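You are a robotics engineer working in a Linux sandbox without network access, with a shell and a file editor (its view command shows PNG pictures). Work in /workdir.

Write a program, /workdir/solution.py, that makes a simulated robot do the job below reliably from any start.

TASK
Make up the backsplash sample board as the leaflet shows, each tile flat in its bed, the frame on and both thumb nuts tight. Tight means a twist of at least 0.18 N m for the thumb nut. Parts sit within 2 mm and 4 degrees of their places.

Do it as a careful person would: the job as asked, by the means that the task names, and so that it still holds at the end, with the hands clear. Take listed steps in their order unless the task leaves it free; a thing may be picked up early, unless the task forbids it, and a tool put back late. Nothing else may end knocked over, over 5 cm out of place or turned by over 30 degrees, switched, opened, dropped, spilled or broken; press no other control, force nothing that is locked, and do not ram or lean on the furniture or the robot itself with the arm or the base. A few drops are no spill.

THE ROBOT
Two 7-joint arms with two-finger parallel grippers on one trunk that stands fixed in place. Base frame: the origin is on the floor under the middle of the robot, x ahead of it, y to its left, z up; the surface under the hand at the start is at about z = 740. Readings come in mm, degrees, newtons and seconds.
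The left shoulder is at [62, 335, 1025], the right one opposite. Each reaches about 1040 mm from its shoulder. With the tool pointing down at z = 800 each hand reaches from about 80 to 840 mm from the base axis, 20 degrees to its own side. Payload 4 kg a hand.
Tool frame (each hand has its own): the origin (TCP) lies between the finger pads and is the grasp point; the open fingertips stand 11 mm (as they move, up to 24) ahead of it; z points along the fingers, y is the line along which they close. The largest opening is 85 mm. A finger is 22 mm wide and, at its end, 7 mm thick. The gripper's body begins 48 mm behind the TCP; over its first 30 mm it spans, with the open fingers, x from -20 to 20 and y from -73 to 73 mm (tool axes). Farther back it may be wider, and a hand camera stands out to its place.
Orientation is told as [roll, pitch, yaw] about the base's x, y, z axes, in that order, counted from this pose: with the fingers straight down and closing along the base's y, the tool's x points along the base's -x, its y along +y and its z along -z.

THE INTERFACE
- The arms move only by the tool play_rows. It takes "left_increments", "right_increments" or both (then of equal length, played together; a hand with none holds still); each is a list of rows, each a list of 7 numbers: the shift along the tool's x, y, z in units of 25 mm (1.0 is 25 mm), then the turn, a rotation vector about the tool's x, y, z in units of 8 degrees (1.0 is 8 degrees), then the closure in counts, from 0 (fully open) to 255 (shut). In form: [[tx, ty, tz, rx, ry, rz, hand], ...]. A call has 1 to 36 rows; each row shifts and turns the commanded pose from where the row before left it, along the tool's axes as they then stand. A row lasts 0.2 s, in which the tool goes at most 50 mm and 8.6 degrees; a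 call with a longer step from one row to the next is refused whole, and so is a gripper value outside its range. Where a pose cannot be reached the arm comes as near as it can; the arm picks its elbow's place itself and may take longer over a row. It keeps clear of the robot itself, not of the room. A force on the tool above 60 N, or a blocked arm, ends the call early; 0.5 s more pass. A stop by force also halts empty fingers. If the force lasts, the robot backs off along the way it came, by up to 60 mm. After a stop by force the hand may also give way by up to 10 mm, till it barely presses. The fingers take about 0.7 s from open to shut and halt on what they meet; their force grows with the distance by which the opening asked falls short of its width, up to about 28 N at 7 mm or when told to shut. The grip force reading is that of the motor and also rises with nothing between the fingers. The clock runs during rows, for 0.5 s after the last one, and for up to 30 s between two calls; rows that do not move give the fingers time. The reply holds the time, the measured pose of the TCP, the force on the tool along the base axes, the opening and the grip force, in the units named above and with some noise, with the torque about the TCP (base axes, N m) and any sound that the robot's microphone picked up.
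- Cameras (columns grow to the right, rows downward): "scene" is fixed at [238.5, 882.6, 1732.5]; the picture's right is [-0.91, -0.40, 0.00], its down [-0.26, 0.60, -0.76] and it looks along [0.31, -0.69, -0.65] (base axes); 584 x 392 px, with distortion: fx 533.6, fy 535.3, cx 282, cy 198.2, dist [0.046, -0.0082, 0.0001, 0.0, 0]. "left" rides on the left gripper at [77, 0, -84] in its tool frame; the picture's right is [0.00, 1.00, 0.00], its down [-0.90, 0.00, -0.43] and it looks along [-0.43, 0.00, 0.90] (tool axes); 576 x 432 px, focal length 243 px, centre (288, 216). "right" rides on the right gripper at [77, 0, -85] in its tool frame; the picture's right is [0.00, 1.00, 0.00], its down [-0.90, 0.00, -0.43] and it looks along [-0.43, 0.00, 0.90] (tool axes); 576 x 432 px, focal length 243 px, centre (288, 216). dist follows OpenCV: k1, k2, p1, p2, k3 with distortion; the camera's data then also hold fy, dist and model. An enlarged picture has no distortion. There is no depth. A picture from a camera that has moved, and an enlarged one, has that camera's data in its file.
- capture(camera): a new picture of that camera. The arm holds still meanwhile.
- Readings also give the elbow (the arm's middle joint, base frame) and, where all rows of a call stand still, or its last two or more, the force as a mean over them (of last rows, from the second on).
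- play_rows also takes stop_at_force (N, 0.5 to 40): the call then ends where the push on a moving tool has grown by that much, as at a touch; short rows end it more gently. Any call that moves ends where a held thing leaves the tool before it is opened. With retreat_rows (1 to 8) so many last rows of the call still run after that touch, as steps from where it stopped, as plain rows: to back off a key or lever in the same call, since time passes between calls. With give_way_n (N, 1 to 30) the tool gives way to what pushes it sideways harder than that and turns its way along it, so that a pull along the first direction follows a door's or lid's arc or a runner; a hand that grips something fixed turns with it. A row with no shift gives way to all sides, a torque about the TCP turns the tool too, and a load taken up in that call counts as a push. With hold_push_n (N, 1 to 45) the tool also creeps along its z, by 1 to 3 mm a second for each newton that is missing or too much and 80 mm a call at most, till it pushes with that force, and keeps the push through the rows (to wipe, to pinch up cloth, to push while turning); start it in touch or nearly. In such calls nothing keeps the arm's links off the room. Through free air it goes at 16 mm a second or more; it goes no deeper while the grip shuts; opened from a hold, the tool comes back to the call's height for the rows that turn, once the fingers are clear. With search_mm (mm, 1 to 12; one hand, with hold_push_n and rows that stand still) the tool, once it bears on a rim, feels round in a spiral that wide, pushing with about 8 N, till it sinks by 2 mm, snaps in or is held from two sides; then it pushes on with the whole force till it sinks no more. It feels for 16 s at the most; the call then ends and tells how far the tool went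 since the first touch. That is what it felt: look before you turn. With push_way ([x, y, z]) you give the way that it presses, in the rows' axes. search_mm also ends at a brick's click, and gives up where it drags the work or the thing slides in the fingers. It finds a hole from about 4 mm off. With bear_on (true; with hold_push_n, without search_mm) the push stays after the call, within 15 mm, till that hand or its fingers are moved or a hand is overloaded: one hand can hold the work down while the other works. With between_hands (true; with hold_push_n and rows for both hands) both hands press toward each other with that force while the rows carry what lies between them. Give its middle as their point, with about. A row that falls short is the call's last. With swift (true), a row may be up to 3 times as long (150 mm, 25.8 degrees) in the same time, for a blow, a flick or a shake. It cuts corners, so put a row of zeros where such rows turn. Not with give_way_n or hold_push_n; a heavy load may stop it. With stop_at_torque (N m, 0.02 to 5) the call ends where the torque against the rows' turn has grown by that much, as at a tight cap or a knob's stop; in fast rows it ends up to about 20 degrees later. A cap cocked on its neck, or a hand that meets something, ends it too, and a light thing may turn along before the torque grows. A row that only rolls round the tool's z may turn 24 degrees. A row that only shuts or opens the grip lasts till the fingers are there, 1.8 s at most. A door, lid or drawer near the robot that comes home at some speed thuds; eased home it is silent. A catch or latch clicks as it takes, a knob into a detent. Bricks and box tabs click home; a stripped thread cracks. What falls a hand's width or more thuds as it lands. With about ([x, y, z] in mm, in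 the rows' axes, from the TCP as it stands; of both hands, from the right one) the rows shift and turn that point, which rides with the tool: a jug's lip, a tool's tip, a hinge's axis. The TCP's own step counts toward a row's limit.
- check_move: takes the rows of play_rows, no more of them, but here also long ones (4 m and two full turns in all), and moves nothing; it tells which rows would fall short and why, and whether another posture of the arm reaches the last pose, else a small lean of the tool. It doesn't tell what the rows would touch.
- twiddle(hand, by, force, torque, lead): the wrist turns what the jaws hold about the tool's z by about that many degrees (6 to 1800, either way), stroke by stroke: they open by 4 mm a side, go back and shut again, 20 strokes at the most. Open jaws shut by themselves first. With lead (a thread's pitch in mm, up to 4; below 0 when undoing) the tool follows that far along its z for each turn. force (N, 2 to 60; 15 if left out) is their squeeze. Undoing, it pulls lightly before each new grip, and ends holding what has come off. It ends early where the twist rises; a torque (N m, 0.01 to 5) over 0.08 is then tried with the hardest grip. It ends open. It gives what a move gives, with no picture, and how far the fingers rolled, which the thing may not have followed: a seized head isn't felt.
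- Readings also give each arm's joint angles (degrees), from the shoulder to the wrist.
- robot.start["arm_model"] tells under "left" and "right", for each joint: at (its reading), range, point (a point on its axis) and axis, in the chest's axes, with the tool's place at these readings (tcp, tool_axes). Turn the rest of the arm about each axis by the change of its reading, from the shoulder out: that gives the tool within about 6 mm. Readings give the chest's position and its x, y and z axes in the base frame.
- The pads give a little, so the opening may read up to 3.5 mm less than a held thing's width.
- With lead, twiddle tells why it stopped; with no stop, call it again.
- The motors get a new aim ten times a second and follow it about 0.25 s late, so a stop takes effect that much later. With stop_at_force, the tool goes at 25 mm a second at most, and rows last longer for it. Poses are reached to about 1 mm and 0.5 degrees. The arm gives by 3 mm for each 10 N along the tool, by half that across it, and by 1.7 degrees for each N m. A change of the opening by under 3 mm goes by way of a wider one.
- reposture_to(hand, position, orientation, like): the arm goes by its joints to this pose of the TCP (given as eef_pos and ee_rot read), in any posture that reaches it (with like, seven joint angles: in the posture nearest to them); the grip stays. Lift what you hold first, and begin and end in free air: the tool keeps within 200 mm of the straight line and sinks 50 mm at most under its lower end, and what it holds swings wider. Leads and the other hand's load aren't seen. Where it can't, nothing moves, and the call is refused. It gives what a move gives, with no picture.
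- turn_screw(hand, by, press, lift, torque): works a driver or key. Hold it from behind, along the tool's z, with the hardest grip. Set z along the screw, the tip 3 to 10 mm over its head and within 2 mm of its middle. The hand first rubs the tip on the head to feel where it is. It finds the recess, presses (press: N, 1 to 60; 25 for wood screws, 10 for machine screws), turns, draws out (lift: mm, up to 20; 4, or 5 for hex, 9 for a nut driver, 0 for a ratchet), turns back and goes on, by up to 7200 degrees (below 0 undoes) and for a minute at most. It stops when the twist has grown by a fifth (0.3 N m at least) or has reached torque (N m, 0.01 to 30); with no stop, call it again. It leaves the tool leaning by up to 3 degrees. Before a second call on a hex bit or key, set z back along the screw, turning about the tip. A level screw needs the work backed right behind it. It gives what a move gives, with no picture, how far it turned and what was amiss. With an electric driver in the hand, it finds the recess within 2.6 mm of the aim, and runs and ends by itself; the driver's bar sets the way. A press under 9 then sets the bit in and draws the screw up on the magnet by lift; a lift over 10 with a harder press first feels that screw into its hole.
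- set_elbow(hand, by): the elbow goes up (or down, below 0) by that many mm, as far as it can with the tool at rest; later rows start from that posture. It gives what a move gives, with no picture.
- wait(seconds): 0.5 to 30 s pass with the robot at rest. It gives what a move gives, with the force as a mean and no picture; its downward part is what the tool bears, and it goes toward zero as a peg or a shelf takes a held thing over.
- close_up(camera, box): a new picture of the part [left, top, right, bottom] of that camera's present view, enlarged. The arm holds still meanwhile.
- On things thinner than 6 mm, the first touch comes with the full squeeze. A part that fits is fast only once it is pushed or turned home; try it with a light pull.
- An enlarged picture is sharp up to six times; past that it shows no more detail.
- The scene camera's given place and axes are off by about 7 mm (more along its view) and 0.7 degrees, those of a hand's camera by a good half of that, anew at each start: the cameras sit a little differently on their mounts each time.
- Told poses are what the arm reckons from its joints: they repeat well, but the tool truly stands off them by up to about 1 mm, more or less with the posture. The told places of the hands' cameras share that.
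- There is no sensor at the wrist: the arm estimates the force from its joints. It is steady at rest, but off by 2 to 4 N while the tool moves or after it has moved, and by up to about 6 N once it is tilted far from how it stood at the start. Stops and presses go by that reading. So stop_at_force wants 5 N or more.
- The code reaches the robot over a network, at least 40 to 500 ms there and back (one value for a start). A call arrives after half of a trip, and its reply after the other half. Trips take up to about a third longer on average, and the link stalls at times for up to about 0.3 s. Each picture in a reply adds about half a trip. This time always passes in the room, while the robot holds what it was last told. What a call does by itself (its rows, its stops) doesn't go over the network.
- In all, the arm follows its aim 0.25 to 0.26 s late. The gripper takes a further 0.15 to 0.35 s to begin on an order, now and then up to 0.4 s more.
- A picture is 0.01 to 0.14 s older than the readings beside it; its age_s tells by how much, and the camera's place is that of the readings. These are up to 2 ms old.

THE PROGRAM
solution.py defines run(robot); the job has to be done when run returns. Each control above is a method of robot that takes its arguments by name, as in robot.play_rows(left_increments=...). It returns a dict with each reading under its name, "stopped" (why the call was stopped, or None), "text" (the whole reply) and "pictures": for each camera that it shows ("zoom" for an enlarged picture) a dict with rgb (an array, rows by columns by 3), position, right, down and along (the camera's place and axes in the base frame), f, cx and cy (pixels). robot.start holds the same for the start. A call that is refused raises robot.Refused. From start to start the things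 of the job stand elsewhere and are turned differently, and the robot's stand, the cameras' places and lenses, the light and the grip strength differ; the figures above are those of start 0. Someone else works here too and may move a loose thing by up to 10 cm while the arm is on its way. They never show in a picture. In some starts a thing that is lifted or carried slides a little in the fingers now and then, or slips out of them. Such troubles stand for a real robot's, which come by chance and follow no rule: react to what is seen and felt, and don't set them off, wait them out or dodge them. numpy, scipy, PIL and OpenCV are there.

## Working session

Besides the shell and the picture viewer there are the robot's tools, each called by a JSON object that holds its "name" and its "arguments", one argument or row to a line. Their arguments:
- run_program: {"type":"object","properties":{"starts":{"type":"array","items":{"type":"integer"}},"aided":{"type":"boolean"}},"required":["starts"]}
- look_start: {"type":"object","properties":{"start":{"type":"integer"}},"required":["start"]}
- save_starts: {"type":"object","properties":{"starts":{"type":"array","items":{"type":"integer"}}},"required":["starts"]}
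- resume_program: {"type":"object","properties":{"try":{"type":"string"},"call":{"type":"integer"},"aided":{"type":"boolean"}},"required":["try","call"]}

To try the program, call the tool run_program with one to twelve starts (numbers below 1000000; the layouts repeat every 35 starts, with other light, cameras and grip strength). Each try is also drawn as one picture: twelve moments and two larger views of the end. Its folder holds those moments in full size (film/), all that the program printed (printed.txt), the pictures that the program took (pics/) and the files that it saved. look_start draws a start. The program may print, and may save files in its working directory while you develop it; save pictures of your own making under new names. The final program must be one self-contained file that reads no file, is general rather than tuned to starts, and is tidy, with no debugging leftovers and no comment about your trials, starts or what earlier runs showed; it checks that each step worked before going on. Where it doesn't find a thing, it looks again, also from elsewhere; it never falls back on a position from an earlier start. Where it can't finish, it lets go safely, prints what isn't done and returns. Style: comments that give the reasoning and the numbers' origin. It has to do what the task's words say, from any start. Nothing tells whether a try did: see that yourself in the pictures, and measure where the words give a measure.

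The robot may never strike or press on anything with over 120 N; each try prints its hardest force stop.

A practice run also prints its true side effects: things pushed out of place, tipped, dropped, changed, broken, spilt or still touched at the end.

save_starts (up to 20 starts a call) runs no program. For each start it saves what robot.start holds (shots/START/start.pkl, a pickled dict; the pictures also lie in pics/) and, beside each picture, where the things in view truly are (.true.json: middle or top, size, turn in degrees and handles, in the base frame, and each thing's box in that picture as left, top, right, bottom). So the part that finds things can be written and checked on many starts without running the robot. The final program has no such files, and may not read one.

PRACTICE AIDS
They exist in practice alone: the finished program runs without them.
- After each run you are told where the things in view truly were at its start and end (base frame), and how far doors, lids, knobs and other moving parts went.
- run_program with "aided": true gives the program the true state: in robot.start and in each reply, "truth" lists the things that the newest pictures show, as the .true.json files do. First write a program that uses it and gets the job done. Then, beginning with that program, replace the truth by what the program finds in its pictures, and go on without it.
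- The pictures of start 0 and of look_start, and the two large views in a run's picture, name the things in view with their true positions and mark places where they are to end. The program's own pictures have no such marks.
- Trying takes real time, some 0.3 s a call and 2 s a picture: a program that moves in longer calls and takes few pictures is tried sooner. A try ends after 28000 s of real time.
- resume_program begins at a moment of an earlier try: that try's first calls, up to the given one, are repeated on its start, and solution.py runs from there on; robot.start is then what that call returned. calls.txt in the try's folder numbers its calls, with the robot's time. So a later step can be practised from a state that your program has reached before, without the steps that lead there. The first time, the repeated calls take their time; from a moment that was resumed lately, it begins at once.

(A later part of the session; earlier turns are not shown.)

```bash
cd /workdir; cat src/f_job.py
```

```text
# ---------------------------------------------------------------- the job

TRAVEL = TABLE + 110  # TCP height at which the empty fingers clear the rack at the table's end (73 mm)
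HEADROOM = 10.0       # between a carried part and what it passes over
FRAME_DROOP = 20.0    # more for the frame: if it slides and tips by 5 degrees in the fingers, its far bar sinks so much
# How far the fingertips reach down a part's side: to just above the table, for a nut to well above the frame.
GRIP_DEPTHS = {"frame": 7.5, "nut": 9.5}
TILE_GRIP_DEPTH = 8.5
# How a part may lie in the fingers, as shifts and turns about the grip, each with the spread round it:
# as it was gripped, and slid downwards.
IN_HAND = {"frame": [((0, 0, -0.5, 0, 0, 0), (1.5, 1.2, 2.5, 2.5, 1, 0.7)),
                     ((0, 0, -4, 0, 0, 0), (2, 1.2, 3, 4, 3, 1))],
           "nut": [((0, 0, -0.5, 0, 0, 0), (2, 1, 2, 1, 2, 0)),
                   ((0, 0, -4, 0, 0, 0), (4, 1, 4, 2, 10, 0))],
           "tile": [((0, 0, -0.8, 0, 0, 0), (1.5, 1.2, 2.2, 1, 1.5, 0.8)),
                    ((0, 0, -4, 0, 0, 0), (4, 1.2, 5, 2, 8, 1))]}
SHUT = 255
TIGHT = 0.3                # N m: the 0.18 asked for, and a margin for the arm's rough estimate
PITCH = 1.0                # of the M6 studs
PROUD, MISSED = 1.1, -4.0  # a tile's top felt above or below its seated height; the arm tells heights to about 1 mm
MOST_TROUBLES, MOST_ACTIONS, MOST_SECONDS = 24, 140, 3000  # about twice what the job takes


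def name_of(step):
    return f"{step[0]} at ({step[1]:g}, {step[2]:g})" if step != FRAME_STEP else "frame"


def spiral(middle, width, rocking):
    """Level tool poses that circle out to this width and return, rocking by so many degrees."""
    return [Pose(middle.p + heading(36 * k) * min(0.15 * k, width), rot_z(rocking * np.sin(0.9 * k)) @ middle.R)
            for k in range(26)] + [middle]


class Job:
    def __init__(self, robot):
        self.robot = robot
        self.left, self.right = self.hands = [Hand(robot, "left"), Hand(robot, "right")]
        self.failures = (Trouble, robot.Refused)
        self.layout = Layout(self.hands)
        self.working = None    # the hand that is over the table; the other one is parked
        self.surveys = 0
        self.doubts = []
        self.astray = []       # parts that have dropped or were not laid well, at their last known poses
        self.done = []
        self.set_down = None   # the part that is at its place but not yet checked
        self.rechecks = 0      # how many times running the part in work was found almost home after a mishap
        self.tight = False     # whether the nut in work has taken the full twist

    @property
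    def board(self):
        return self.layout.board

    def home(self, step):
        return self.board.pose @ home_of(step)

    @property
    def ahead(self):
        return [step for step in STEPS if step not in self.done]

    def takers(self, kind):
        """The hands that reach the place where the next part of this kind is to go."""
        return self.layout.reaching(self.home(next(step for step in self.ahead if step[0] == kind)).p)

    # ------------------------------------------------------------ getting about

    def rise(self, hand):
        if hand.aim.p[2] < TRAVEL:
            hand.go(hand.aim.at(TRAVEL), step=25)
        hand.unroll()

    def park(self, hand):
        """Out to the hand's own side, in a posture that leaves the wrist its whole window."""
        self.rise(hand)
        rest = Pose([480, hand.side * 520, 1000], tool_axes(180))
        if hand is self.working:
            hand.go(Pose(rest.p, tool_axes(np.clip(yaw_and_lean(hand.aim.R)[0], 120, 240))))
            self.working = None
        hand.unwind(rest)

    def travel(self, hand, goal, opening=None):
        """Up, across and down."""
        if self.working not in (hand, None):
            self.park(self.working)
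        self.working = hand
        self.rise(hand)
        if opening is not None:
            hand.closure = min(SHUT, counts(opening))
        hand.go(*([goal.at(TRAVEL)] if goal.p[2] < TRAVEL else []), goal)

    def over(self, hand, point, z, yaw, back=0.0):
        """An upright pose over a point, drawn in towards the shoulder as far as the reach at that height asks."""
        out = at_height(point - hand.shoulder, 0)
        return Pose(at_height(point - unit(out) * (back + max(0.0, np.linalg.norm(out) - 650)), z), tool_axes(yaw))

    # ------------------------------------------------------------ looking

    def sweep(self):
        """Five overlapping pictures of the table; from one survey to the next they are taken from other places."""
        aside = (0, -70, 50)[self.surveys % 3]
        rounds = [(self.left, (-40, 240, 520)), (self.right, (-340, -650))]
        views = []
        for hand, places in sorted(rounds, key=lambda pair: pair[0] is not self.working):
            for y in np.add(places, aside):
                # At yaw 90 the camera is 77 mm to the right of the fingers; the lean turns it to the table's middle.
                self.travel(hand, Pose([675, y + 77, 1090], tool_axes(90, [0, -18, 0])), opening=85)
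                views.append((hand, hand.look([[x, y + dy, TABLE] for x in (440, 1010) for dy in (-110, 300)])))
        return views

    def look_round(self, spot, size):
        """Close views, from two sides, of a stretch of this size about a spot."""
        hand, views = self.layout.reaching(spot.p)[0], []
        for yaw in np.array([250 if self.surveys % 2 else 110, 180]):
            # The camera comes to stand nearly over the spot.
            self.travel(hand, self.over(hand, spot.p + 50 * heading(yaw), TABLE + 190, yaw), opening=85)
            views.append(hand.look(Thing("near", spot.at(TABLE), size).outline()))
        return views

    def seek(self, lost, others):
        """Look for a part that has dropped; a nut is also made to lie flat."""
        if lost.kind != "nut":
            views = self.look_round(lost.pose, lost.size + 160)
            return find_dropped(self.working.look(), views, lost, others, self.doubts)
        nuts = [other for other in others if other.kind == "nut"]
        # A nut may roll far; on the bare table the sweep finds it, but not on the board.
        middle = (find_nut(self.look_round(lost.pose, (200, 200)), nuts)
                  or find_nut(self.look_round(self.board.pose, SIZES["frame"]), nuts))
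        for _ in range(4):
            # Its attitude is judged only from enlarged views.
            middle = middle and find_nut(self.look_round(flat(middle.p, 0), (100, 100)), nuts)
            if not middle or slant(middle) < 20:
                break
            self.nudge(self.working, middle)
        return middle and Thing("nut", flat(middle.p - UP * lost.height / 2, 0))

    def survey(self):
        """Find the board and the loose parts afresh."""
        layout = self.layout
        if not self.surveys:
            for hand in self.hands:
                self.park(hand)
        known, kinds = [], [step[0] for step in self.ahead]
        others = [part for part in layout.parts if part not in self.astray]
        others += [Thing(step[0], self.home(step)) for step in self.done]
        for lost in self.astray:
            found = lost.kind in kinds and self.seek(lost, others + known + [self.board])
            if found:
                lost.pose = found.pose
                known.append(lost)
                kinds.remove(lost.kind)
        self.astray = [lost for lost in self.astray if not (lost in known and lost.on_table)]
        taken = self.sweep()
        self.surveys += 1
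        views = [view for _, view in taken]
        # Nobody turns the board round, so once it is known only nearby yaws are tried.
        yaws = np.arange(-42, 43, 3) + self.board.pose.yaw if self.board else range(0, 360, 3)
        shape = board_shape(self.done)
        score, pose = Plan(views, TABLE + shape.points[shape.on_top, 2].mean()).candidates(shape, yaws, 1)[0]
        if score < 0.5:
            raise Trouble("the board is not in sight")
        layout.board = Thing("board", pose.at(TABLE))
        for hand in self.hands:
            if hand.mount is MOUNT:
                self.calibrate(hand)
        for hand, view in taken:
            view.camera = view.tool @ hand.mount
        earlier = [part for part in layout.parts if part.on_table and part not in known + self.astray]
        layout.parts, top = find_parts(views, self.board, kinds, known, earlier, layout.outside, self.doubts)
        layout.add_table(top)

    def calibrate(self, hand):
        """The camera sits some millimetres off its given place; views of the ribs at three turns tell where."""
        views = []
        for yaw, back, height in ((90, 0, 170), (180, 0, 170), (270, 60, 210)):
            self.travel(hand, self.over(hand, self.board.pose.p, TABLE + height, yaw, back))
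            views.append(hand.look())
        hand.mount, self.board.pose = fit_mount(views, self.board.pose)

    def measure_board(self, hand, views, spread, loose=()):
        """Fit the board's pose. While ribs show, height and tilt are left free, to take up the camera's last error."""
        blocks = list(loose)
        for part in self.layout.parts:
            blocks += [] if part.on_table else part_blocks(part.kind, part.pose, 2)
        if hand.load:
            blocks += part_blocks(hand.load.kind, hand.pose @ hand.held, 1)
        step, shape, start = self.ahead[0], board_shape(self.done), self.board.pose.at(TABLE - 0.3)
        spreads = (spread, spread, 0 if step == FRAME_STEP else 2, 0.3, 0.3, spread / 2)
        fit = locate(views, start, shape, spreads, blocks)
        # Among so many parallel edges some agree with a wrong pose, so a fit from farther afield is tried against it.
        rival = locate(views, search(views[:1], start, shape, (50, 50, 0, 0, 0, 6), blocks), shape, spreads, blocks)
        fit = rival if rival.merit > 1.3 * fit.merit else fit
        if fit.support < 0.45 or fit.count < 15:
            raise Trouble("the board is not where it was")
        if self.done and step in BEDS:
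            # Laid tiles may lie anywhere within their play, so the ribs have the last word.
            fit = refine(views, fit.pose, board_shape(self.done, True), (0.25, 0.25, 0.4, 0.1, 0.1, 0.15), blocks)
        place = fit.pose @ home_of(step)
        self.board.pose = flat(place.p, place.yaw) @ home_of(step).inverse()
        if gap_xy(self.board.pose.p, start.p) > 15:
            raise Trouble("the board has moved")

    def measure_load(self, hand, view):
        """Fit the part's pose in the fingers: as it was gripped, unless the edges clearly show that it has moved."""
        kind = hand.load.kind
        grip = Pose(hand.gripped.inverse()([0, 0, tip_reach(hand.opening) - 3]))
        shape = SHAPES[kind].about(grip.p)
        gripped = view.tool @ hand.gripped @ grip
        fits = [locate([view], gripped.nudged(np.array(move, float)), shape, spread, held=True)
                for move, spread in IN_HAND.get(kind, IN_HAND["tile"])]
        fit = max(fits, key=lambda fit: fit.merit * (1.15 if fit is fits[0] else 1.0))
        if fit.support < 0.55:
            raise Trouble(f"the {kind} cannot be made out in the fingers")
        hand.held = view.tool.inverse() @ fit.pose @ grip.inverse()

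    def disproved(self, part, by_touch=False):
        """Note that a supposed part is not there; then there may be no bare table under it either.

        Touch counts as three looks, since an empty bed has its tile's outline, and nearly the colour of slate.
        """
        self.doubts += [Thing(part.kind, part.pose)] * (3 if by_touch else 1)
        self.layout.top &= ~footprint(part, 20)
        return Trouble(f"the {part.kind} is not where it was seen")

    def account_for(self, part):
        """A part of its kind that was lost near here is taken to be this one."""
        self.astray = [lost for lost in self.astray if lost.kind != part.kind or gap_xy(lost.pose.p, part.pose.p) > 100]

    def examine(self, hand, part):
        """A close look at a loose part from where the hand is."""
        view, others = hand.look(np.r_[part.outline(15), part.outline(15, part.height)]), self.layout.around(part)
        part.upturned = False
        fit = locate_lying(view, part, others)
        if part.kind == "nut":
            part.upturned = True
            other = locate_lying(view, part, others)
            part.upturned = other.support > fit.support + 0.05
            fit = other if part.upturned else fit
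        if fit.support < 0.6:
            if part.kind == "nut":
                # It may be there after all, but askew.
                self.account_for(part)
                self.astray.append(part)
            raise self.disproved(part)
        part.pose = fit.pose

    def approach(self, hand, part, goal, opening):
        """Come down over a part and examine it; gently, since the survey may have mistaken something taller for it."""
        self.travel(hand, goal.at(max(goal.p[2], TRAVEL)), opening)
        if hand.play(hand.waypoints(hand.aim, hand.drawn_in(goal), 5, ease=False), stop_at_force=12):
            raise self.disproved(part)
        self.examine(hand, part)

    # ------------------------------------------------------------ handling one part

    def close_on(self, hand, kind, width):
        hand.grip(SHUT)
        self.check_grip(hand, kind, width)

    @staticmethod
    def holds(hand, width):
        # The pads give by up to 3.5 mm.
        return width - 5 < hand.opening < width + 3

    def check_grip(self, hand, kind, width):
        if not self.holds(hand, width):
            raise Trouble(f"the {kind} is not in the fingers")

    def pick(self, hand, part, grip, yaw=None):
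        """Grip a part, square to its face; yaw tells which way round the wrist is to be."""
        def tool():
            place = part.pose @ grip
            return Pose(place.p, place.turned(180 * (abs(wrap(place.yaw - yaw)) > 90)).R @ TOOL_DOWN)

        yaw = yaw or wrist_yaws((part.pose @ grip).yaw)[0]
        above = Pose(tool().p + UP * (110 if part.kind == "frame" else 65), tool_axes(yaw))
        self.approach(hand, part, above, part.width + 2 * SPARE)
        if part.kind == "nut":
            # A nut is round, so its axes are taken to be those of the grip.
            part.pose, grip = part.pose @ grip, Pose([0, 0, 0])
        goal, tip, normal = tool(), tip_reach(hand.opening), part.pose.R[:, 2]
        depth = GRIP_DEPTHS.get(part.kind, TILE_GRIP_DEPTH)
        final = goal.shifted(normal * (part.height - depth + tip_reach(part.width)))
        hand.go(final.shifted(15 * normal), step=20)
        hand.settle(final.shifted(15 * normal), 0.5)
        if part.on_table:
            # The fingertips feel for the table, so that the grip gets its true depth.
            clear = hand.feel(TABLE + tip - 7, expected=TABLE + tip + 2.5) and hand.tips < TABLE + 4.5
            if clear:
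< truncated lines 290-615 >
...=False)],
                      stop_at_force=15)

    def rub(self, hand, tile, home, width):
        """Draw the tile under the fingertips to its bed, then round in a spiral, so that it drops in."""
        middle = hand.aim.shifted(at_height(home.p - tile.p, 0))
        middle = Pose(middle.p, rot_z(wrap(home.yaw - tile.yaw, 180)) @ middle.R)
        rows = hand.waypoints(hand.aim, middle, 1.5, 2, ease=False) + spiral(middle, width, 1.5)
        hand.play(rows[:MOST_ROWS], hold_push_n=7)
        hand.aim = hand.pose

    def check_tile(self, step):
        """Look at the tile and press on both its ends; if it rides on a rib or a neighbour, coax it in."""
        kind, lying = step[0], self.set_down.pose
        # At best the hand that is there already, but one that has felt the table's height.
        hands = self.layout.reaching(self.home(step).p)
        hand = min(hands, key=lambda hand: (not hand.excess, hand is not self.working))
        yaw = min(wrist_yaws(self.board.pose.yaw), key=lambda yaw: abs(yaw - yaw_and_lean(hand.aim.R)[0]))
        for attempt in range(8):
            stand = Pose(self.home(step).p + UP * 80, tool_axes(yaw))
            if hand is self.working and gap_xy(hand.aim.p, stand.p) < 50:
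                hand.go(hand.aim.raised(15), step=15)
                hand.closure = counts(60)
                hand.go(stand, step=25)
            else:
                self.travel(hand, stand, opening=60)
            views = [hand.look(), hand.look(Thing(kind, self.home(step)).outline(16, THICK))]
            self.measure_board(hand, views, 6, part_blocks(kind, lying, 2))
            # One picture leaves a tile's height open by some millimetres, so touch decides.
            rises, home = self.feel_ends(hand, step, yaw), self.home(step)
            if MISSED < min(rises) and max(rises) < PROUD:
                return hand.go(hand.aim.raised(30), step=20)
            if max(rises) <= MISSED:
                raise self.disproved(Thing(kind, home), by_touch=True)
            # A tile that has one end down lies off towards the other; by a finger's width if the finger missed it.
            downhill = home.R[:, 0] * np.sign(rises[1] - rises[0]) * (min(rises) < PROUD)
            if min(rises) <= MISSED:
                lying = home.shifted(-(FINGER_WIDTH + 2) * downhill)
            elif attempt % 2 == 0:
                self.skim(hand, kind, home, yaw)
                continue
            else:
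                starts = (lying, home.raised(2), home.raised(2).shifted(-7 * downhill))
                fit = best_fit(locate(views[1:], start, SHAPES[kind], (6, 6, 5, 12, 7, 7)) for start in starts)
                if fit.support < 0.55:
                    raise Trouble(f"the {kind} is not at its bed")
                lying = fit.pose
            self.set_down.pose = lying
            if self.press(hand, lying([0, 0, THICK]), yaw + wrap(lying.yaw - yaw, 180)) < home.p[2] + THICK + MISSED:
                raise Trouble(f"the {kind} is not at its bed")
            # The arm lags 1 to 2 mm behind its aim against the friction, so the spiral is wider than the play.
            # Downhill it goes twice that much too far, since the rib there stops the tile at its place.
            self.rub(hand, lying, home.shifted(4 * downhill), 2.3 + 0.25 * attempt)
            self.set_down.pose = lying = home
        raise Trouble(f"the {kind} does not go down in its bed")

    def frame_grip(self, frame, hand):
        """A grip and tool yaw with which the hand can both pick up the frame and put it on."""
        for grip in self.layout.free_grips(frame, hand):
            for yaw in wrist_yaws(frame.pose.yaw):
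                for turn in (0, 180):
                    place = self.home(FRAME_STEP) @ flat([0, 0, 0], turn)
                    if in_reach(hand, place(grip.p)) and abs(wrap(yaw + place.yaw - frame.pose.yaw - 180)) <= WINDOW:
                        return grip, yaw
        return None

    def on_studs(self, frame):
        """Whether both holes of a frame at this pose are past the studs' pointed ends."""
        holes = np.abs((self.board.pose.inverse() @ frame)([[STUD_X, 0, 0], [-STUD_X, 0, 0]]))
        return holes[:, 2].max() < STUD - 5 and gap_xy(holes, [STUD_X, 0, 0]).max() < 6

    def put_frame(self, hand, step):
        tips = STUD - BEARER
        goal = self.hover(hand, step, tips + 8)
        hand.go(goal.raised(tips + 2), step=4)
        hand.settle(goal.raised(tips + 2), 0.2, 6)
        # With the frame resting lightly on the studs' pointed ends, a small spiral lets each hole find its stud.
        low = hand.aim.raised(-6)
        hand.follow(hand.waypoints(hand.aim, low, 2, ease=False) + spiral(low, 2.5, 0.8))
        hand.feel(goal.p[2] - 2)
        self.check_grip(hand, "frame", BAR_WIDTH)
        self.leave(hand, step)
        self.release(hand)

    def check_frame(self, step):
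        """See that the frame lies on its bearers, and press it down where it has caught on a stud."""
        frame = self.set_down
        for _ in range(4):
            hand = self.working or self.layout.reaching(self.board.pose.p)[0]
            self.travel(hand, self.over(hand, self.board.pose.p, TABLE + 170, 180), opening=85)
            views = [hand.look()]
            self.measure_board(hand, views, 8, part_blocks("frame", frame.pose, 3))
            home = self.home(step)
            fit = best_frame_fit(views, best_fit(locate(views, start, SHAPES["frame"], (4, 4, 5, 3, 2, 2))
                                                 for start in (home.raised(2), frame.pose)))
            if fit.support < 0.65 or not self.on_studs(fit.pose):
                raise Trouble("the frame is not on the studs")
            frame.pose = fit.pose
            spots = fit.pose([[x, y, frame.height] for x in (-100, 0, 100) for y in (BAR_Y, -BAR_Y)])
            rises = spots[:, 2] - home.p[2] - frame.height
            if rises.max() < 2.5:
                return
            reached = [any(in_reach(hand, spot) for hand in self.hands) for spot in spots]
            spot = spots[np.where(reached, rises, -np.inf).argmax()]
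            hand = self.layout.reaching(spot)[0]
            self.travel(hand, Pose(at_height(spot, TRAVEL), tool_axes(180)), opening=0)
            self.press(hand, spot, 180)
            hand.feel(TABLE + BEARER + frame.height + tip_reach(0) - 3)
        raise Trouble("the frame does not go down on its bearers")

    def put_nut(self, hand, step):
        self.tight = False
        tip = STUD - home_of(step).p[2]
        for _ in range(3):
            goal = self.hover(hand, step, tip + 7).raised(tip)
            hand.go(goal.raised(2), step=4)
            hand.settle(goal.raised(2), 0.25, 6)
            hand.feel(goal.p[2] - 12, step=1)
            # On the stud's pointed end the nut sinks some 4 mm before the thread stops it.
            if hand.pose.p[2] > goal.p[2] - 2:
                hand.play([hand.aim] * 3, hold_push_n=8, search_mm=3)
                hand.aim = hand.pose
            self.check_grip(hand, "nut", hand.load.width)
            if hand.pose.p[2] < goal.p[2] - tip + 2:
                raise Trouble("the nut has come down beside the stud")
            if hand.pose.p[2] < goal.p[2] - 2:
                self.leave(hand, step)
                return self.screw(hand)
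        raise Trouble("the nut does not go on the stud")

    def screw(self, hand):
        """Run the nut in the jaws down: some 7 turns, of which a call makes up to 3."""
        for _ in range(5):
            hand.reading = self.robot.twiddle(hand=hand.name, by=1800, force=15, torque=TIGHT, lead=PITCH)
            stopped = hand.reading["stopped"]
            if stopped:
                self.tight = "rose to the torque" in stopped
                break
        hand.aim, hand.closure = hand.pose, counts(40)
        hand.go(hand.aim.raised(45), step=12)

    def check_nut(self, step):
        """A nut is done when it has taken the twist and is seen to lie on the frame; a cocked one stops higher."""
        hand = min(self.layout.reaching(self.home(step).p), key=lambda hand: hand is not self.working)
        for _ in range(3):
            self.travel(hand, Pose(self.home(step).p + UP * 70, tool_axes(180)), opening=40)
            nut = Thing("nut", self.home(step))
            views = [hand.look(), hand.look(np.r_[nut.outline(12), nut.outline(12, 26)])]
            self.measure_board(hand, views[:1], 8, part_blocks("nut", self.home(step).raised(5), 6))
            fit = locate(views[1:], self.home(step).raised(4), SHAPES["nut"], (1, 1, 8, 4, 4, 0))
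            if fit.support < 0.5:
                raise Trouble("the nut is not on the stud")
            rise = fit.pose.p[2] - self.home(step).p[2]
            if self.tight and rise < 2:
                return
            height = max(rise, 0) + nut.height - GRIP_DEPTHS["nut"] + tip_reach(nut.width)
            goal = Pose(self.home(step).p + UP * height, tool_axes(180))
            hand.go(goal.raised(12), step=15)
            hand.settle(goal.raised(12))
            hand.feel(goal.p[2])
            if self.tight:
                hand.reading = self.robot.twiddle(hand=hand.name, by=-360, force=25, lead=-PITCH)
            self.screw(hand)
        raise Trouble("the nut does not run down")

    # ------------------------------------------------------------ the loop

    def advance(self, step):
        """Do the one thing that the step needs next."""
        kind, layout = step[0], self.layout
        put, check = {"frame": (self.put_frame, self.check_frame),
                      "nut": (self.put_nut, self.check_nut)}.get(kind, (self.lay_tile, self.check_tile))
        if self.set_down:
            check(step)
            self.done.append(step)
            self.astray = [lost for lost in self.astray if lost is not self.set_down]
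            kinds = [ahead[0] for ahead in self.ahead]
            layout.parts = [part for part in layout.parts if part is not self.set_down and part.kind in kinds]
            self.set_down, self.rechecks = None, 0
            return
        strays = [part for part in layout.parts if not part.on_table and part.kind != kind]
        if strays:
            return self.clear_away(strays, [])
        # The studs need not be within reach until the frame is on and the table has emptied.
        shift, blockers = layout.plan_board([ahead for ahead in self.ahead if (ahead[0] == "nut") == (kind == "nut")])
        if blockers:
            return self.clear_away(blockers, swept(self.board, shift))
        if shift is not None:
            return self.pull_board(shift)
        parts = [part for part in layout.parts if part.kind == kind]
        if not parts:
            # Perhaps the true one has been doubted.
            self.doubts = [doubt for doubt in self.doubts if doubt.kind != kind]
            raise Trouble(f"no {kind} is in sight")
        if kind == "frame":
            part, hand = parts[0], self.layout.reaching(parts[0].pose.p)[0]
            grip = self.frame_grip(part, hand)
            if not grip:
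                return self.drag(part, [])
        else:
            takers = self.layout.reaching(self.home(step).p)
            # Of like parts, one that has dropped on the board comes first, then the one that is easiest to get.
            part = min(parts, key=lambda part: (part.on_table, not layout.able(part),
                                                not set(layout.able(part)) & set(takers),
                                                gap_xy(part.pose.p, self.board.pose.p)))
            able = layout.able(part)
            if not able:
                return self.drag(part, [])
            if not set(able) & set(takers):
                return self.hand_over(part, able + takers)
            hand = next(hand for hand in takers if hand in able)
            grip = (min(layout.free_grips(part, hand), key=lambda grip: abs(wrap((part.pose @ grip).yaw, 180))),)
        self.pick(hand, part, *grip)
        if part.upturned:
            return self.turn_over(hand)
        put(hand, step)

    def let_go(self):
        """Put what is held back where it came from, or note where it fell, and lift the hand off the work."""
        hand = self.working
        if hand is None:
            return
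        hand.aim, part = hand.pose, hand.load
        if part:
            with suppress(*self.failures):
                self.check_grip(hand, part.kind, part.width)
                try:
                    self.lower(hand, part.pose)
                except self.failures:
                    self.check_grip(hand, part.kind, part.width)
                    hand.feel(TABLE + tip_reach(hand.opening))
            part.pose = hand.pose @ hand.held
            self.astray.append(part)
        if part or hand.aim.p[2] < TRAVEL - 1:
            self.release(hand)

    def recover(self):
        """Let go and look again. A part that lies almost home is checked there; every third time it is picked up."""
        if self.set_down and self.set_down not in self.astray:
            self.astray.append(self.set_down)
        self.set_down = None
        self.let_go()
        self.survey()
        if len(self.layout.parts) < len(self.ahead):
            self.survey()
        step = self.ahead[0]
        near = [part for part in self.layout.parts if part.kind == step[0] and self.almost_home(part, step)]
        self.rechecks = (self.rechecks + 1) % 3 if near else 0
        if self.rechecks:
            self.set_down = near[0]

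    def almost_home(self, part, step):
        if step == FRAME_STEP:
            return self.on_studs(part.pose)
        x, y, _ = np.abs(self.home(step).inverse()(part.pose.p))
        if part.kind == "nut":
            return max(x, y) < 3
        # A tile that lies along its bed with its middle in it can be drawn home.
        return x < 0.4 * part.size[0] and y < 7 and abs(wrap(part.pose.yaw - self.board.pose.yaw, 180)) < 10

    def run(self):
        troubles, unsure = 0, True
        for _ in range(MOST_ACTIONS):
            seconds = max(hand.reading["time"] for hand in self.hands) - self.robot.start["time"]
            if not self.ahead or troubles >= MOST_TROUBLES or seconds > MOST_SECONDS:
                break
            try:
                if unsure:
                    self.recover()
                    unsure = False
                self.advance(self.ahead[0])
            except self.failures as trouble:
                print(f"Working on the {name_of(self.ahead[0])}: {trouble}. Looking again.")
                troubles, unsure = troubles + 1, True
        with suppress(*self.failures):
            self.let_go()
        with suppress(*self.failures):
            self.park(self.working or self.left)
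        if self.ahead:
            print("Not done: " + "; ".join(name_of(step) for step in self.ahead))
        else:
            print("The board is made up: ten tiles, the frame, both nuts tight.")


def run(robot):
    Job(robot).run()
```

```bash
cd /workdir; sed -n 288,618p src/f_job.py
```

```text
            clear = hand.feel(TABLE + tip - 7, expected=TABLE + tip + 2.5) and hand.tips < TABLE + 4.5
            if clear:
                hand.level()
        else:
            # What the part has dropped on may stop the fingers early; a grip 3 mm deep is the least that holds.
            hand.feel(final.p[2], along=normal)
            short = (hand.pose.p - final.p) @ normal
            clear, final = short < depth - 3, final.shifted((short + 0.3) * normal)
        if not clear:
            self.layout.cramped.append(goal.p)
            self.doubts += [] if part.on_table else [Thing(part.kind, part.pose)]
            raise Trouble(f"the fingers did not come down beside the {part.kind}")
        hand.play([hand.aim.shifted(normal * ((final.p - hand.aim.p) @ normal))])
        hand.settle(final, 0.4, 2)
        hand.grip(SHUT)
        if not self.holds(hand, part.width):
            raise self.disproved(part, by_touch=True)
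        # The part may yet come to lie where it has been missed on the board.
        self.doubts = [doubt for doubt in self.doubts if doubt.gap(self.board) > 0]
        hand.load = part
        hand.gripped = hand.held = final.at(hand.pose.p[2]).inverse() @ part.pose
        self.layout.parts.remove(part)
        self.account_for(part)

    def tool_for(self, hand, place):
        """The tool pose that puts the load at place, either way round, with the least turn that the arm allows."""
        def cost(tool):
            yaw = yaw_and_lean(tool.R)[0]
            return (abs(yaw - yaw_and_lean(hand.aim.R)[0]) + 50 * max(0.0, abs(yaw - 180) - WINDOW)
                    + 50 * max(0.0, gap_xy(tool.p, hand.shoulder) - REACH))

        if hand.load.kind == "nut":
            place = flat(place.p, (hand.aim @ hand.held).yaw)
        return min((place.turned(turn) @ hand.held.inverse() for turn in (0, 180)), key=cost)

    def ground_under(self, load):
        """The height of what lies under a carried part or close to it; on the table that may be a nut."""
        deck = home_of(STEPS[-1]).p[2] if FRAME_STEP in self.done else BEARER
        obstacles = [(self.board, TABLE + deck)] + [(part, part.top) for part in self.layout.parts]
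        for step in STEPS[-2:]:
            size = SIZES["nut"] if step in self.done else (STUD_WIDTH, STUD_WIDTH)
            obstacles.append((Thing("stud", self.home(step), size), TABLE + STUD + 2))
        reach = Thing("reach", load.pose, load.size + [0, 2 * FINGER_THICK])
        return max([TABLE + HEIGHTS["nut"]] + [top for thing, top in obstacles if reach.gap(thing) < 10])

    def route(self, hand, stops):
        """The rows that lead through these tool poses, each no higher than what the load passes asks."""
        kind = hand.load.kind
        way = stops[:1] + [pose for a, b in zip(stops, stops[1:])
                           for pose in hand.waypoints(a, b, 20, 5 if kind == "frame" else 7, ease=False)]
        loads = [Thing(kind, pose @ hand.held) for pose in way]
        room = HEADROOM + FRAME_DROOP * (kind == "frame")
        lifts = [self.ground_under(load) + room - load.foot for load in loads]
        # Heights are reached a row early and left a row late, at 8 mm a row.
        rows, heights = np.arange(len(way)), np.array([pose.p[2] for pose in way]) + lifts
        return [pose.at((heights - 8 * np.maximum(np.abs(rows - row) - 1, 0)).max()) for row, pose in enumerate(way)]

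    def carry(self, hand, goal):
        """Bring the tool over goal by a low way, round the studs if it can: a load that slips has a short fall."""
        kind, start = hand.load.kind, hand.aim
        if kind == "frame":
            # The frame swings wide as it turns, so it first comes away from the leaflet.
            ways = [self.route(hand, [start, start.shifted([min(0.0, goal.p[0] - start.p[0]), 0, 0]), goal])]
        else:
            ways = [self.route(hand, [start, goal])]
            straight, aside = hand.waypoints(start, goal, 5, ease=False), np.cross(unit(goal.p - start.p), UP)
            bends = [straight[len(straight) * quarters // 4].shifted(aside * by)
                     for quarters in (1, 2, 3) for by in (-80, -40, 40, 80)]
            ways += [self.route(hand, [start, bend, goal]) for bend in bends
                     if in_reach(hand, bend.p) and self.layout.room[cell_of(bend.p)] > 25]
        way = min(ways, key=lambda way: sum((pose @ hand.held).p[2] - TABLE for pose in way))
        hand.go(way[0].at(max(way[0].p[2], start.p[2] + 5)), step=10)
        self.check_grip(hand, kind, hand.load.width)
        # The first and the last step are taken in halves, to spare the grip.
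        halves = [a.nudged(a.offset_to(b) / 2) for a, b in ((hand.aim, way[1]), way[-2:])]
        hand.follow(halves[:1] + way[1:-1] + halves[1:] + way[-1:])
        self.check_grip(hand, kind, hand.load.width)

    def release(self, hand, spare=SPARE):
        hand.grip(max(0, counts(hand.opening + 2 * spare)))
        hand.load = None
        hand.go(hand.aim.raised(45), step=15)

    def lower(self, hand, place):
        """Carry the load to place and set it down by feel; tells whether it got all the way down."""
        goal = self.tool_for(hand, place)
        self.carry(hand, goal)
        hand.feel(goal.p[2] - 5, expected=goal.p[2] + 3, step=3)
        self.check_grip(hand, hand.load.kind, hand.load.width)
        # A part that has slid in the fingers meets the table early, but by less than a tile's thickness.
        return hand.pose.p[2] < goal.p[2] + 8

    def put_down(self, hand, place):
        part = hand.load
        if not self.lower(hand, place):
            raise Trouble(f"something lies where the {part.kind} was to go")
        lying = hand.pose @ hand.held
        part.pose = flat(at_height(lying.p, TABLE), lying.yaw)
        self.release(hand)
        self.layout.parts.append(part)

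    def transfer(self, hand, part, place):
        """Carry a part to another place on the table."""
        self.pick(hand, part, self.layout.free_grips(part, hand)[0])
        self.put_down(hand, place)

    def turn_over(self, hand):
        """Put down the upturned nut that the hand holds, then swing it on to its rim and from there on its collar."""
        nut = hand.load
        place = self.layout.plan_swing(nut, hand)
        self.put_down(hand, place)
        self.travel(hand, Pose(nut.pose.p + UP * 65, tool_axes(place.yaw)))
        self.examine(hand, nut)

        def tool(lean, height, across):
            """The head's middle, at this height, lies 3.5 mm behind the tips and so far across the pads."""
            middle = Pose(at_height(nut.pose.p, TABLE + height), tool_axes(place.yaw)).nudged([0, 0, 0, 0, lean, 0])
            return middle @ Pose([-across, 0, 3.5 - tip_reach(nut.width)])

        hand.go(tool(SWING[0], 45, -9))
        # The grip lies where the pads' low corners just clear the table. In between, the open fingers stay beside the
        # standing nut, so that it cannot roll away.
        for start, end, across in ((4.5, 13, -9), (13, 9.5, 1.7)):
            goal = tool(SWING[0], start, across)
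            hand.go(goal.raised(5), step=10, turn=5)
            hand.settle(goal.raised(5), 0.5)
            if hand.feel(goal.p[2] - 5, expected=goal.p[2] + 2):
                hand.go(hand.aim.at(hand.pose.p[2] + 1.5))
            self.close_on(hand, "nut", nut.width)
            goal = tool(SWING[1], end, across)
            hand.go(hand.aim.raised(25), goal.raised(20), goal.raised(4), step=10, turn=5)
            hand.feel(goal.p[2] - 4, expected=goal.p[2] + 3)
            self.check_grip(hand, "nut", nut.width)
            hand.grip(counts(nut.width + 2 * SPARE))
            hand.go(goal.raised(6), tool(np.mean(SWING), 18, -3.5), step=10, turn=5)

    def nudge(self, hand, middle):
        """Push a nut that stands on its rim over on to its collar, or one that leans off what it leans on."""
        axis = middle.R[:, 0]
        way = flat(middle.p, azimuth(axis if slant(middle) > 80 or axis[2] > 0 else -axis))
        # The shut tips meet its raised rim: 5 mm under the top of one that stands, which they clear once it has fallen.
        height, axes = 8 * (1 - axis[2] ** 2) + tip_reach(0), tool_axes(wrist_yaws(way.yaw + 90)[0])
        start = Pose(way([-24, 0, height]), axes)
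        self.travel(hand, start.raised(25), opening=0)
        if hand.feel(start.p[2]):
            hand.go(hand.aim.raised(1))
        end = hand.aim.shifted(30 * heading(way.yaw))
        hand.play(hand.waypoints(hand.aim, end, 1.5, ease=False), stop_at_force=10)

    def slide(self, hand, part, shift):
        """Draw a part over the table, under the shut fingertips."""
        goal = part.pose.p + shift
        back = [0, 0, -100 if part.kind == "frame" else -60, 0, 0, 0]
        self.approach(hand, part, pressing_pose(hand, part).nudged(back), 85)
        tool, shift = pressing_pose(hand, part), at_height(goal - part.pose.p, 0)
        hand.grip(SHUT)
        hand.go(tool.raised(10), step=15)
        if not hand.feel(tool.p[2] - 10, expected=tool.p[2] + 3):
            raise Trouble(f"the fingers did not meet the {part.kind}")
        # The outstretched arm yields 1 mm to 1.5 N, so this presses with some 9 N; rubber grips better than the table.
        start = hand.aim.at(hand.pose.p[2] - 6)
        hand.follow([start] + hand.waypoints(start, start.shifted(shift), 6))
        hand.go(tool.shifted(shift).raised(15), step=15)
        hand.closure = 0
        hand.go(tool.shifted(shift).nudged(back), step=15)
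        part.pose = part.pose.shifted(shift)
        # Until the part is seen to have come along, this way counts as blocked.
        self.layout.balked.append((part.pose.p, unit(shift)))
        self.examine(hand, part)
        self.layout.balked.pop()

    # ------------------------------------------------------------ making room and bringing things within reach

    def hand_over(self, part, hands):
        """The first hand puts a part where the others reach it too."""
        place, blockers = self.layout.plan_place(part, hands, hands, [])
        if blockers:
            return self.clear_away(blockers, [Thing(part.kind, place, part.size + 10)])
        self.transfer(hands[0], part, place)

    def drag(self, part, keep_clear, depth=0):
        """Slide a part that lies too far or too cramped to be gripped."""
        takers = self.layout.reaching(part.pose.p) if part.kind == "frame" else self.takers(part.kind)
        try:
            hand, shift, blockers = self.layout.plan_slide(part, takers, keep_clear)
        except Trouble:
            self.doubts.append(part)
            raise
        if blockers:
            return self.clear_away(blockers, keep_clear + swept(part, shift), depth + 1)
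        self.slide(hand, part, shift)

    def clear_away(self, blockers, keep_clear, depth=0):
        """Take one of the parts that lie in the way out of it, which may first need room made for it."""
        if depth > 4:
            raise Trouble("the parts are in each other's way")
        options = []
        for part in (part for part in blockers if part.kind != "frame"):
            for hand in self.layout.able(part):
                with suppress(Trouble):
                    takers = self.takers(part.kind)
                    place, others = self.layout.plan_place(part, [hand], takers, keep_clear)
                    options.append((len(others), hand not in takers, hand, part, place, others))
        if not options:
            return self.drag(blockers[0], keep_clear, depth)
        _, _, hand, part, place, others = min(options, key=lambda option: option[:2])
        if others:
            return self.clear_away(others, keep_clear + [Thing(part.kind, place, part.size + 10)], depth + 1)
        self.transfer(hand, part, place)

    def pull_board(self, shift):
        """Slide the board by the frame if that is on, by a bearer while the beds are empty, or else by a stud."""
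        if FRAME_STEP in self.done:
            grips = grips_on("frame")
            width, tips, most = BAR_WIDTH, BEARER + 1.5, 120
        elif self.done:
            # The board swivels about a stud, so it goes only a short way before the next look.
            grips = [flat([x, 0, 0], 90) for x in (STUD_X, -STUD_X)]
            width, tips, most = STUD_WIDTH, BEARER + 2, 30
        else:
            grips = [flat([x, y, 0], 90) for x in (STUD_X, -STUD_X) for y in (0, 35, -35)]
            width, tips, most = BEARER_WIDTH, RIB + 0.8, 80
        shift = shift * min(1.0, most / np.linalg.norm(shift))

        def cost(choice):
            """A pull in line with the middle, and from ahead of it, turns the board least."""
            hand, grip = choice
            point, lever = self.board.pose(grip.p), self.board.pose.R @ grip.p
            return (abs(np.cross(lever, unit(shift))[2]) - 0.3 * lever @ unit(shift)
                    + 1000 * (not in_reach(hand, point)) + 1000 * (not in_reach(hand, point + shift)))

        hand, grip = min(((hand, grip) for hand in self.hands for grip in grips), key=cost)
        if cost((hand, grip)) > 500:
            raise Trouble("the board cannot be reached")

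        def tool():
            place = self.board.pose @ grip
            return Pose(at_height(place.p, TABLE + tips + tip_reach(width)), tool_axes(wrist_yaws(place.yaw)[0]))

        self.travel(hand, tool().at(TRAVEL), opening=width + 2 * SPARE + 2)
        self.measure_board(hand, [hand.look()], 10)
        goal = tool()
        hand.go(goal.raised(12), step=15)
        if hand.feel(goal.p[2]):
            hand.go(hand.aim.raised(0.8))
        self.close_on(hand, "board", width)
        stopped = hand.play(hand.waypoints(hand.aim, hand.aim.shifted(shift), 5))
        # The arm lags its aim by up to 12 mm against the friction; it would spring on when let go and catch the work.
        hand.play([hand.pose] * 2)
        self.release(hand, 12)
        if stopped:
            raise Trouble(f"the {hand.name} arm {stopped}")
        self.survey()
        if self.done[-1:] == [FRAME_STEP]:
            # Nothing holds the frame down yet, so it is checked again.
            self.set_down = Thing("frame", self.home(self.done.pop()))

    # ------------------------------------------------------------ the leaflet's steps

    def hover(self, hand, step, height):
        """Hold the load at this height over its place and look at both. Returns the tool pose that puts it home.

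        Load and board are measured with the same camera, so that errors of the arm and the camera cancel.
        """
        kind, goal = hand.load.kind, self.tool_for(hand, self.home(step))
        # The load is looked at while it is still out of line, so that its edges cannot be mistaken for the board's.
        if kind == "frame":
            self.carry(hand, goal.nudged([-30, 0, 0, 0, 0, 0]))
        else:
            self.carry(hand, Pose(goal.p, rot_z(np.copysign(20, 180 - yaw_and_lean(goal.R)[0])) @ goal.R))
        load = Thing(kind, hand.pose @ hand.held)
        self.measure_load(hand, hand.look(np.r_[load.outline(10, -8), load.outline(10, load.height)]))
        for _ in range(3):
            hand.go(self.tool_for(hand, self.home(step).raised(height)), step=10)
            bed = Thing(kind, self.home(step))
            self.measure_board(hand, [hand.look()] + ([hand.look(bed.outline(20))] if step in BEDS else []), 8)
            # If much is left to correct, the correction is checked by another look.
            if np.abs(hand.aim.offset_to(self.tool_for(hand, self.home(step).raised(height)))).max() < 3:
                break
        self.check_grip(hand, kind, load.width)
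        return self.tool_for(hand, self.home(step))

    def leave(self, hand, step):
        """From here on the load is no longer carried, but waits at its place to be checked."""
        self.set_down, hand.load = hand.load, None
        self.set_down.pose = self.home(step)

    def lay_tile(self, hand, step):
        goal = self.hover(hand, step, THICK + 7)
        # The joints are too narrow for a finger: the tips stay just above the neighbours and the tile drops home.
        tips = min(goal([x, 0, tip_reach(hand.opening)])[2] for x in (-FINGER_WIDTH / 2, FINGER_WIDTH / 2))
        goal = goal.raised(max(0.0, TABLE + FLOOR + THICK + 0.7 - tips))
        hand.go(goal, step=3)
        hand.settle(goal, 0.15, 10)
        self.leave(hand, step)
        self.release(hand)

    def press(self, hand, point, yaw):
        """Touch a point with the shut fingertips; returns the height at which they bear."""
        tool = Pose(point + UP * tip_reach(0), tool_axes(yaw))
        # They come in above a tile that may have landed on top of its neighbours.
        above = tool.raised(THICK + 3)
        hand.closure = SHUT
        hand.go(above.at(max(hand.aim.p[2], above.p[2])), above, step=15)
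        hand.feel(tool.p[2] - 7, expected=tool.p[2] + 1.5)
        return hand.tips

    def feel_ends(self, hand, step, yaw):
        """Press on both ends of a bed; returns how far above a seated tile's top the fingers bear at +x and at -x."""
        half, rises = (SIZES[step[0]][0] - FINGER_WIDTH - 4) / 2, []
        for x in (half, -half):
            # An end that is too far is pressed as near to it as the arm gets.
            line = self.home(step)([[x * share, 0, THICK] for share in (1, 0.7, 0.4, 0)])
            rises.append(self.press(hand, line[in_reach(hand, line, -15).argmax()], yaw) - (TABLE + FLOOR + THICK))
            hand.go(hand.aim.raised(THICK + 3), step=13)
        return rises

    def skim(self, hand, kind, home, yaw):
        """Pass the open fingers to and fro just above the laid tiles: what stands proud is pushed in over its bed."""
        opening = SIZES[kind][1] + 20
        tool = Pose(at_height(home.p, TABLE + FLOOR + THICK + 0.8 + tip_reach(opening)), tool_axes(yaw))
        hand.closure = counts(opening)
        hand.go(tool.at(max(hand.aim.p[2], tool.p[2] + 15)), tool.raised(15), step=15)
        if not hand.feel(tool.p[2]):
            hand.settle(tool)
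            # Each finger goes 0.5 mm past the seated tile's edge, which makes up for the arm's lag.
            stops = [hand.aim.nudged([0, y, 0, 0, 0, 0]) for y in (0, 10.5, -10.5, 0)]
            hand.play([pose for a, b in zip(stops, stops[1:]) for pose in hand.waypoints(a, b, 1.5, ease=False)],
                      stop_at_force=15)

    def rub(self, hand, tile, home, width):
```

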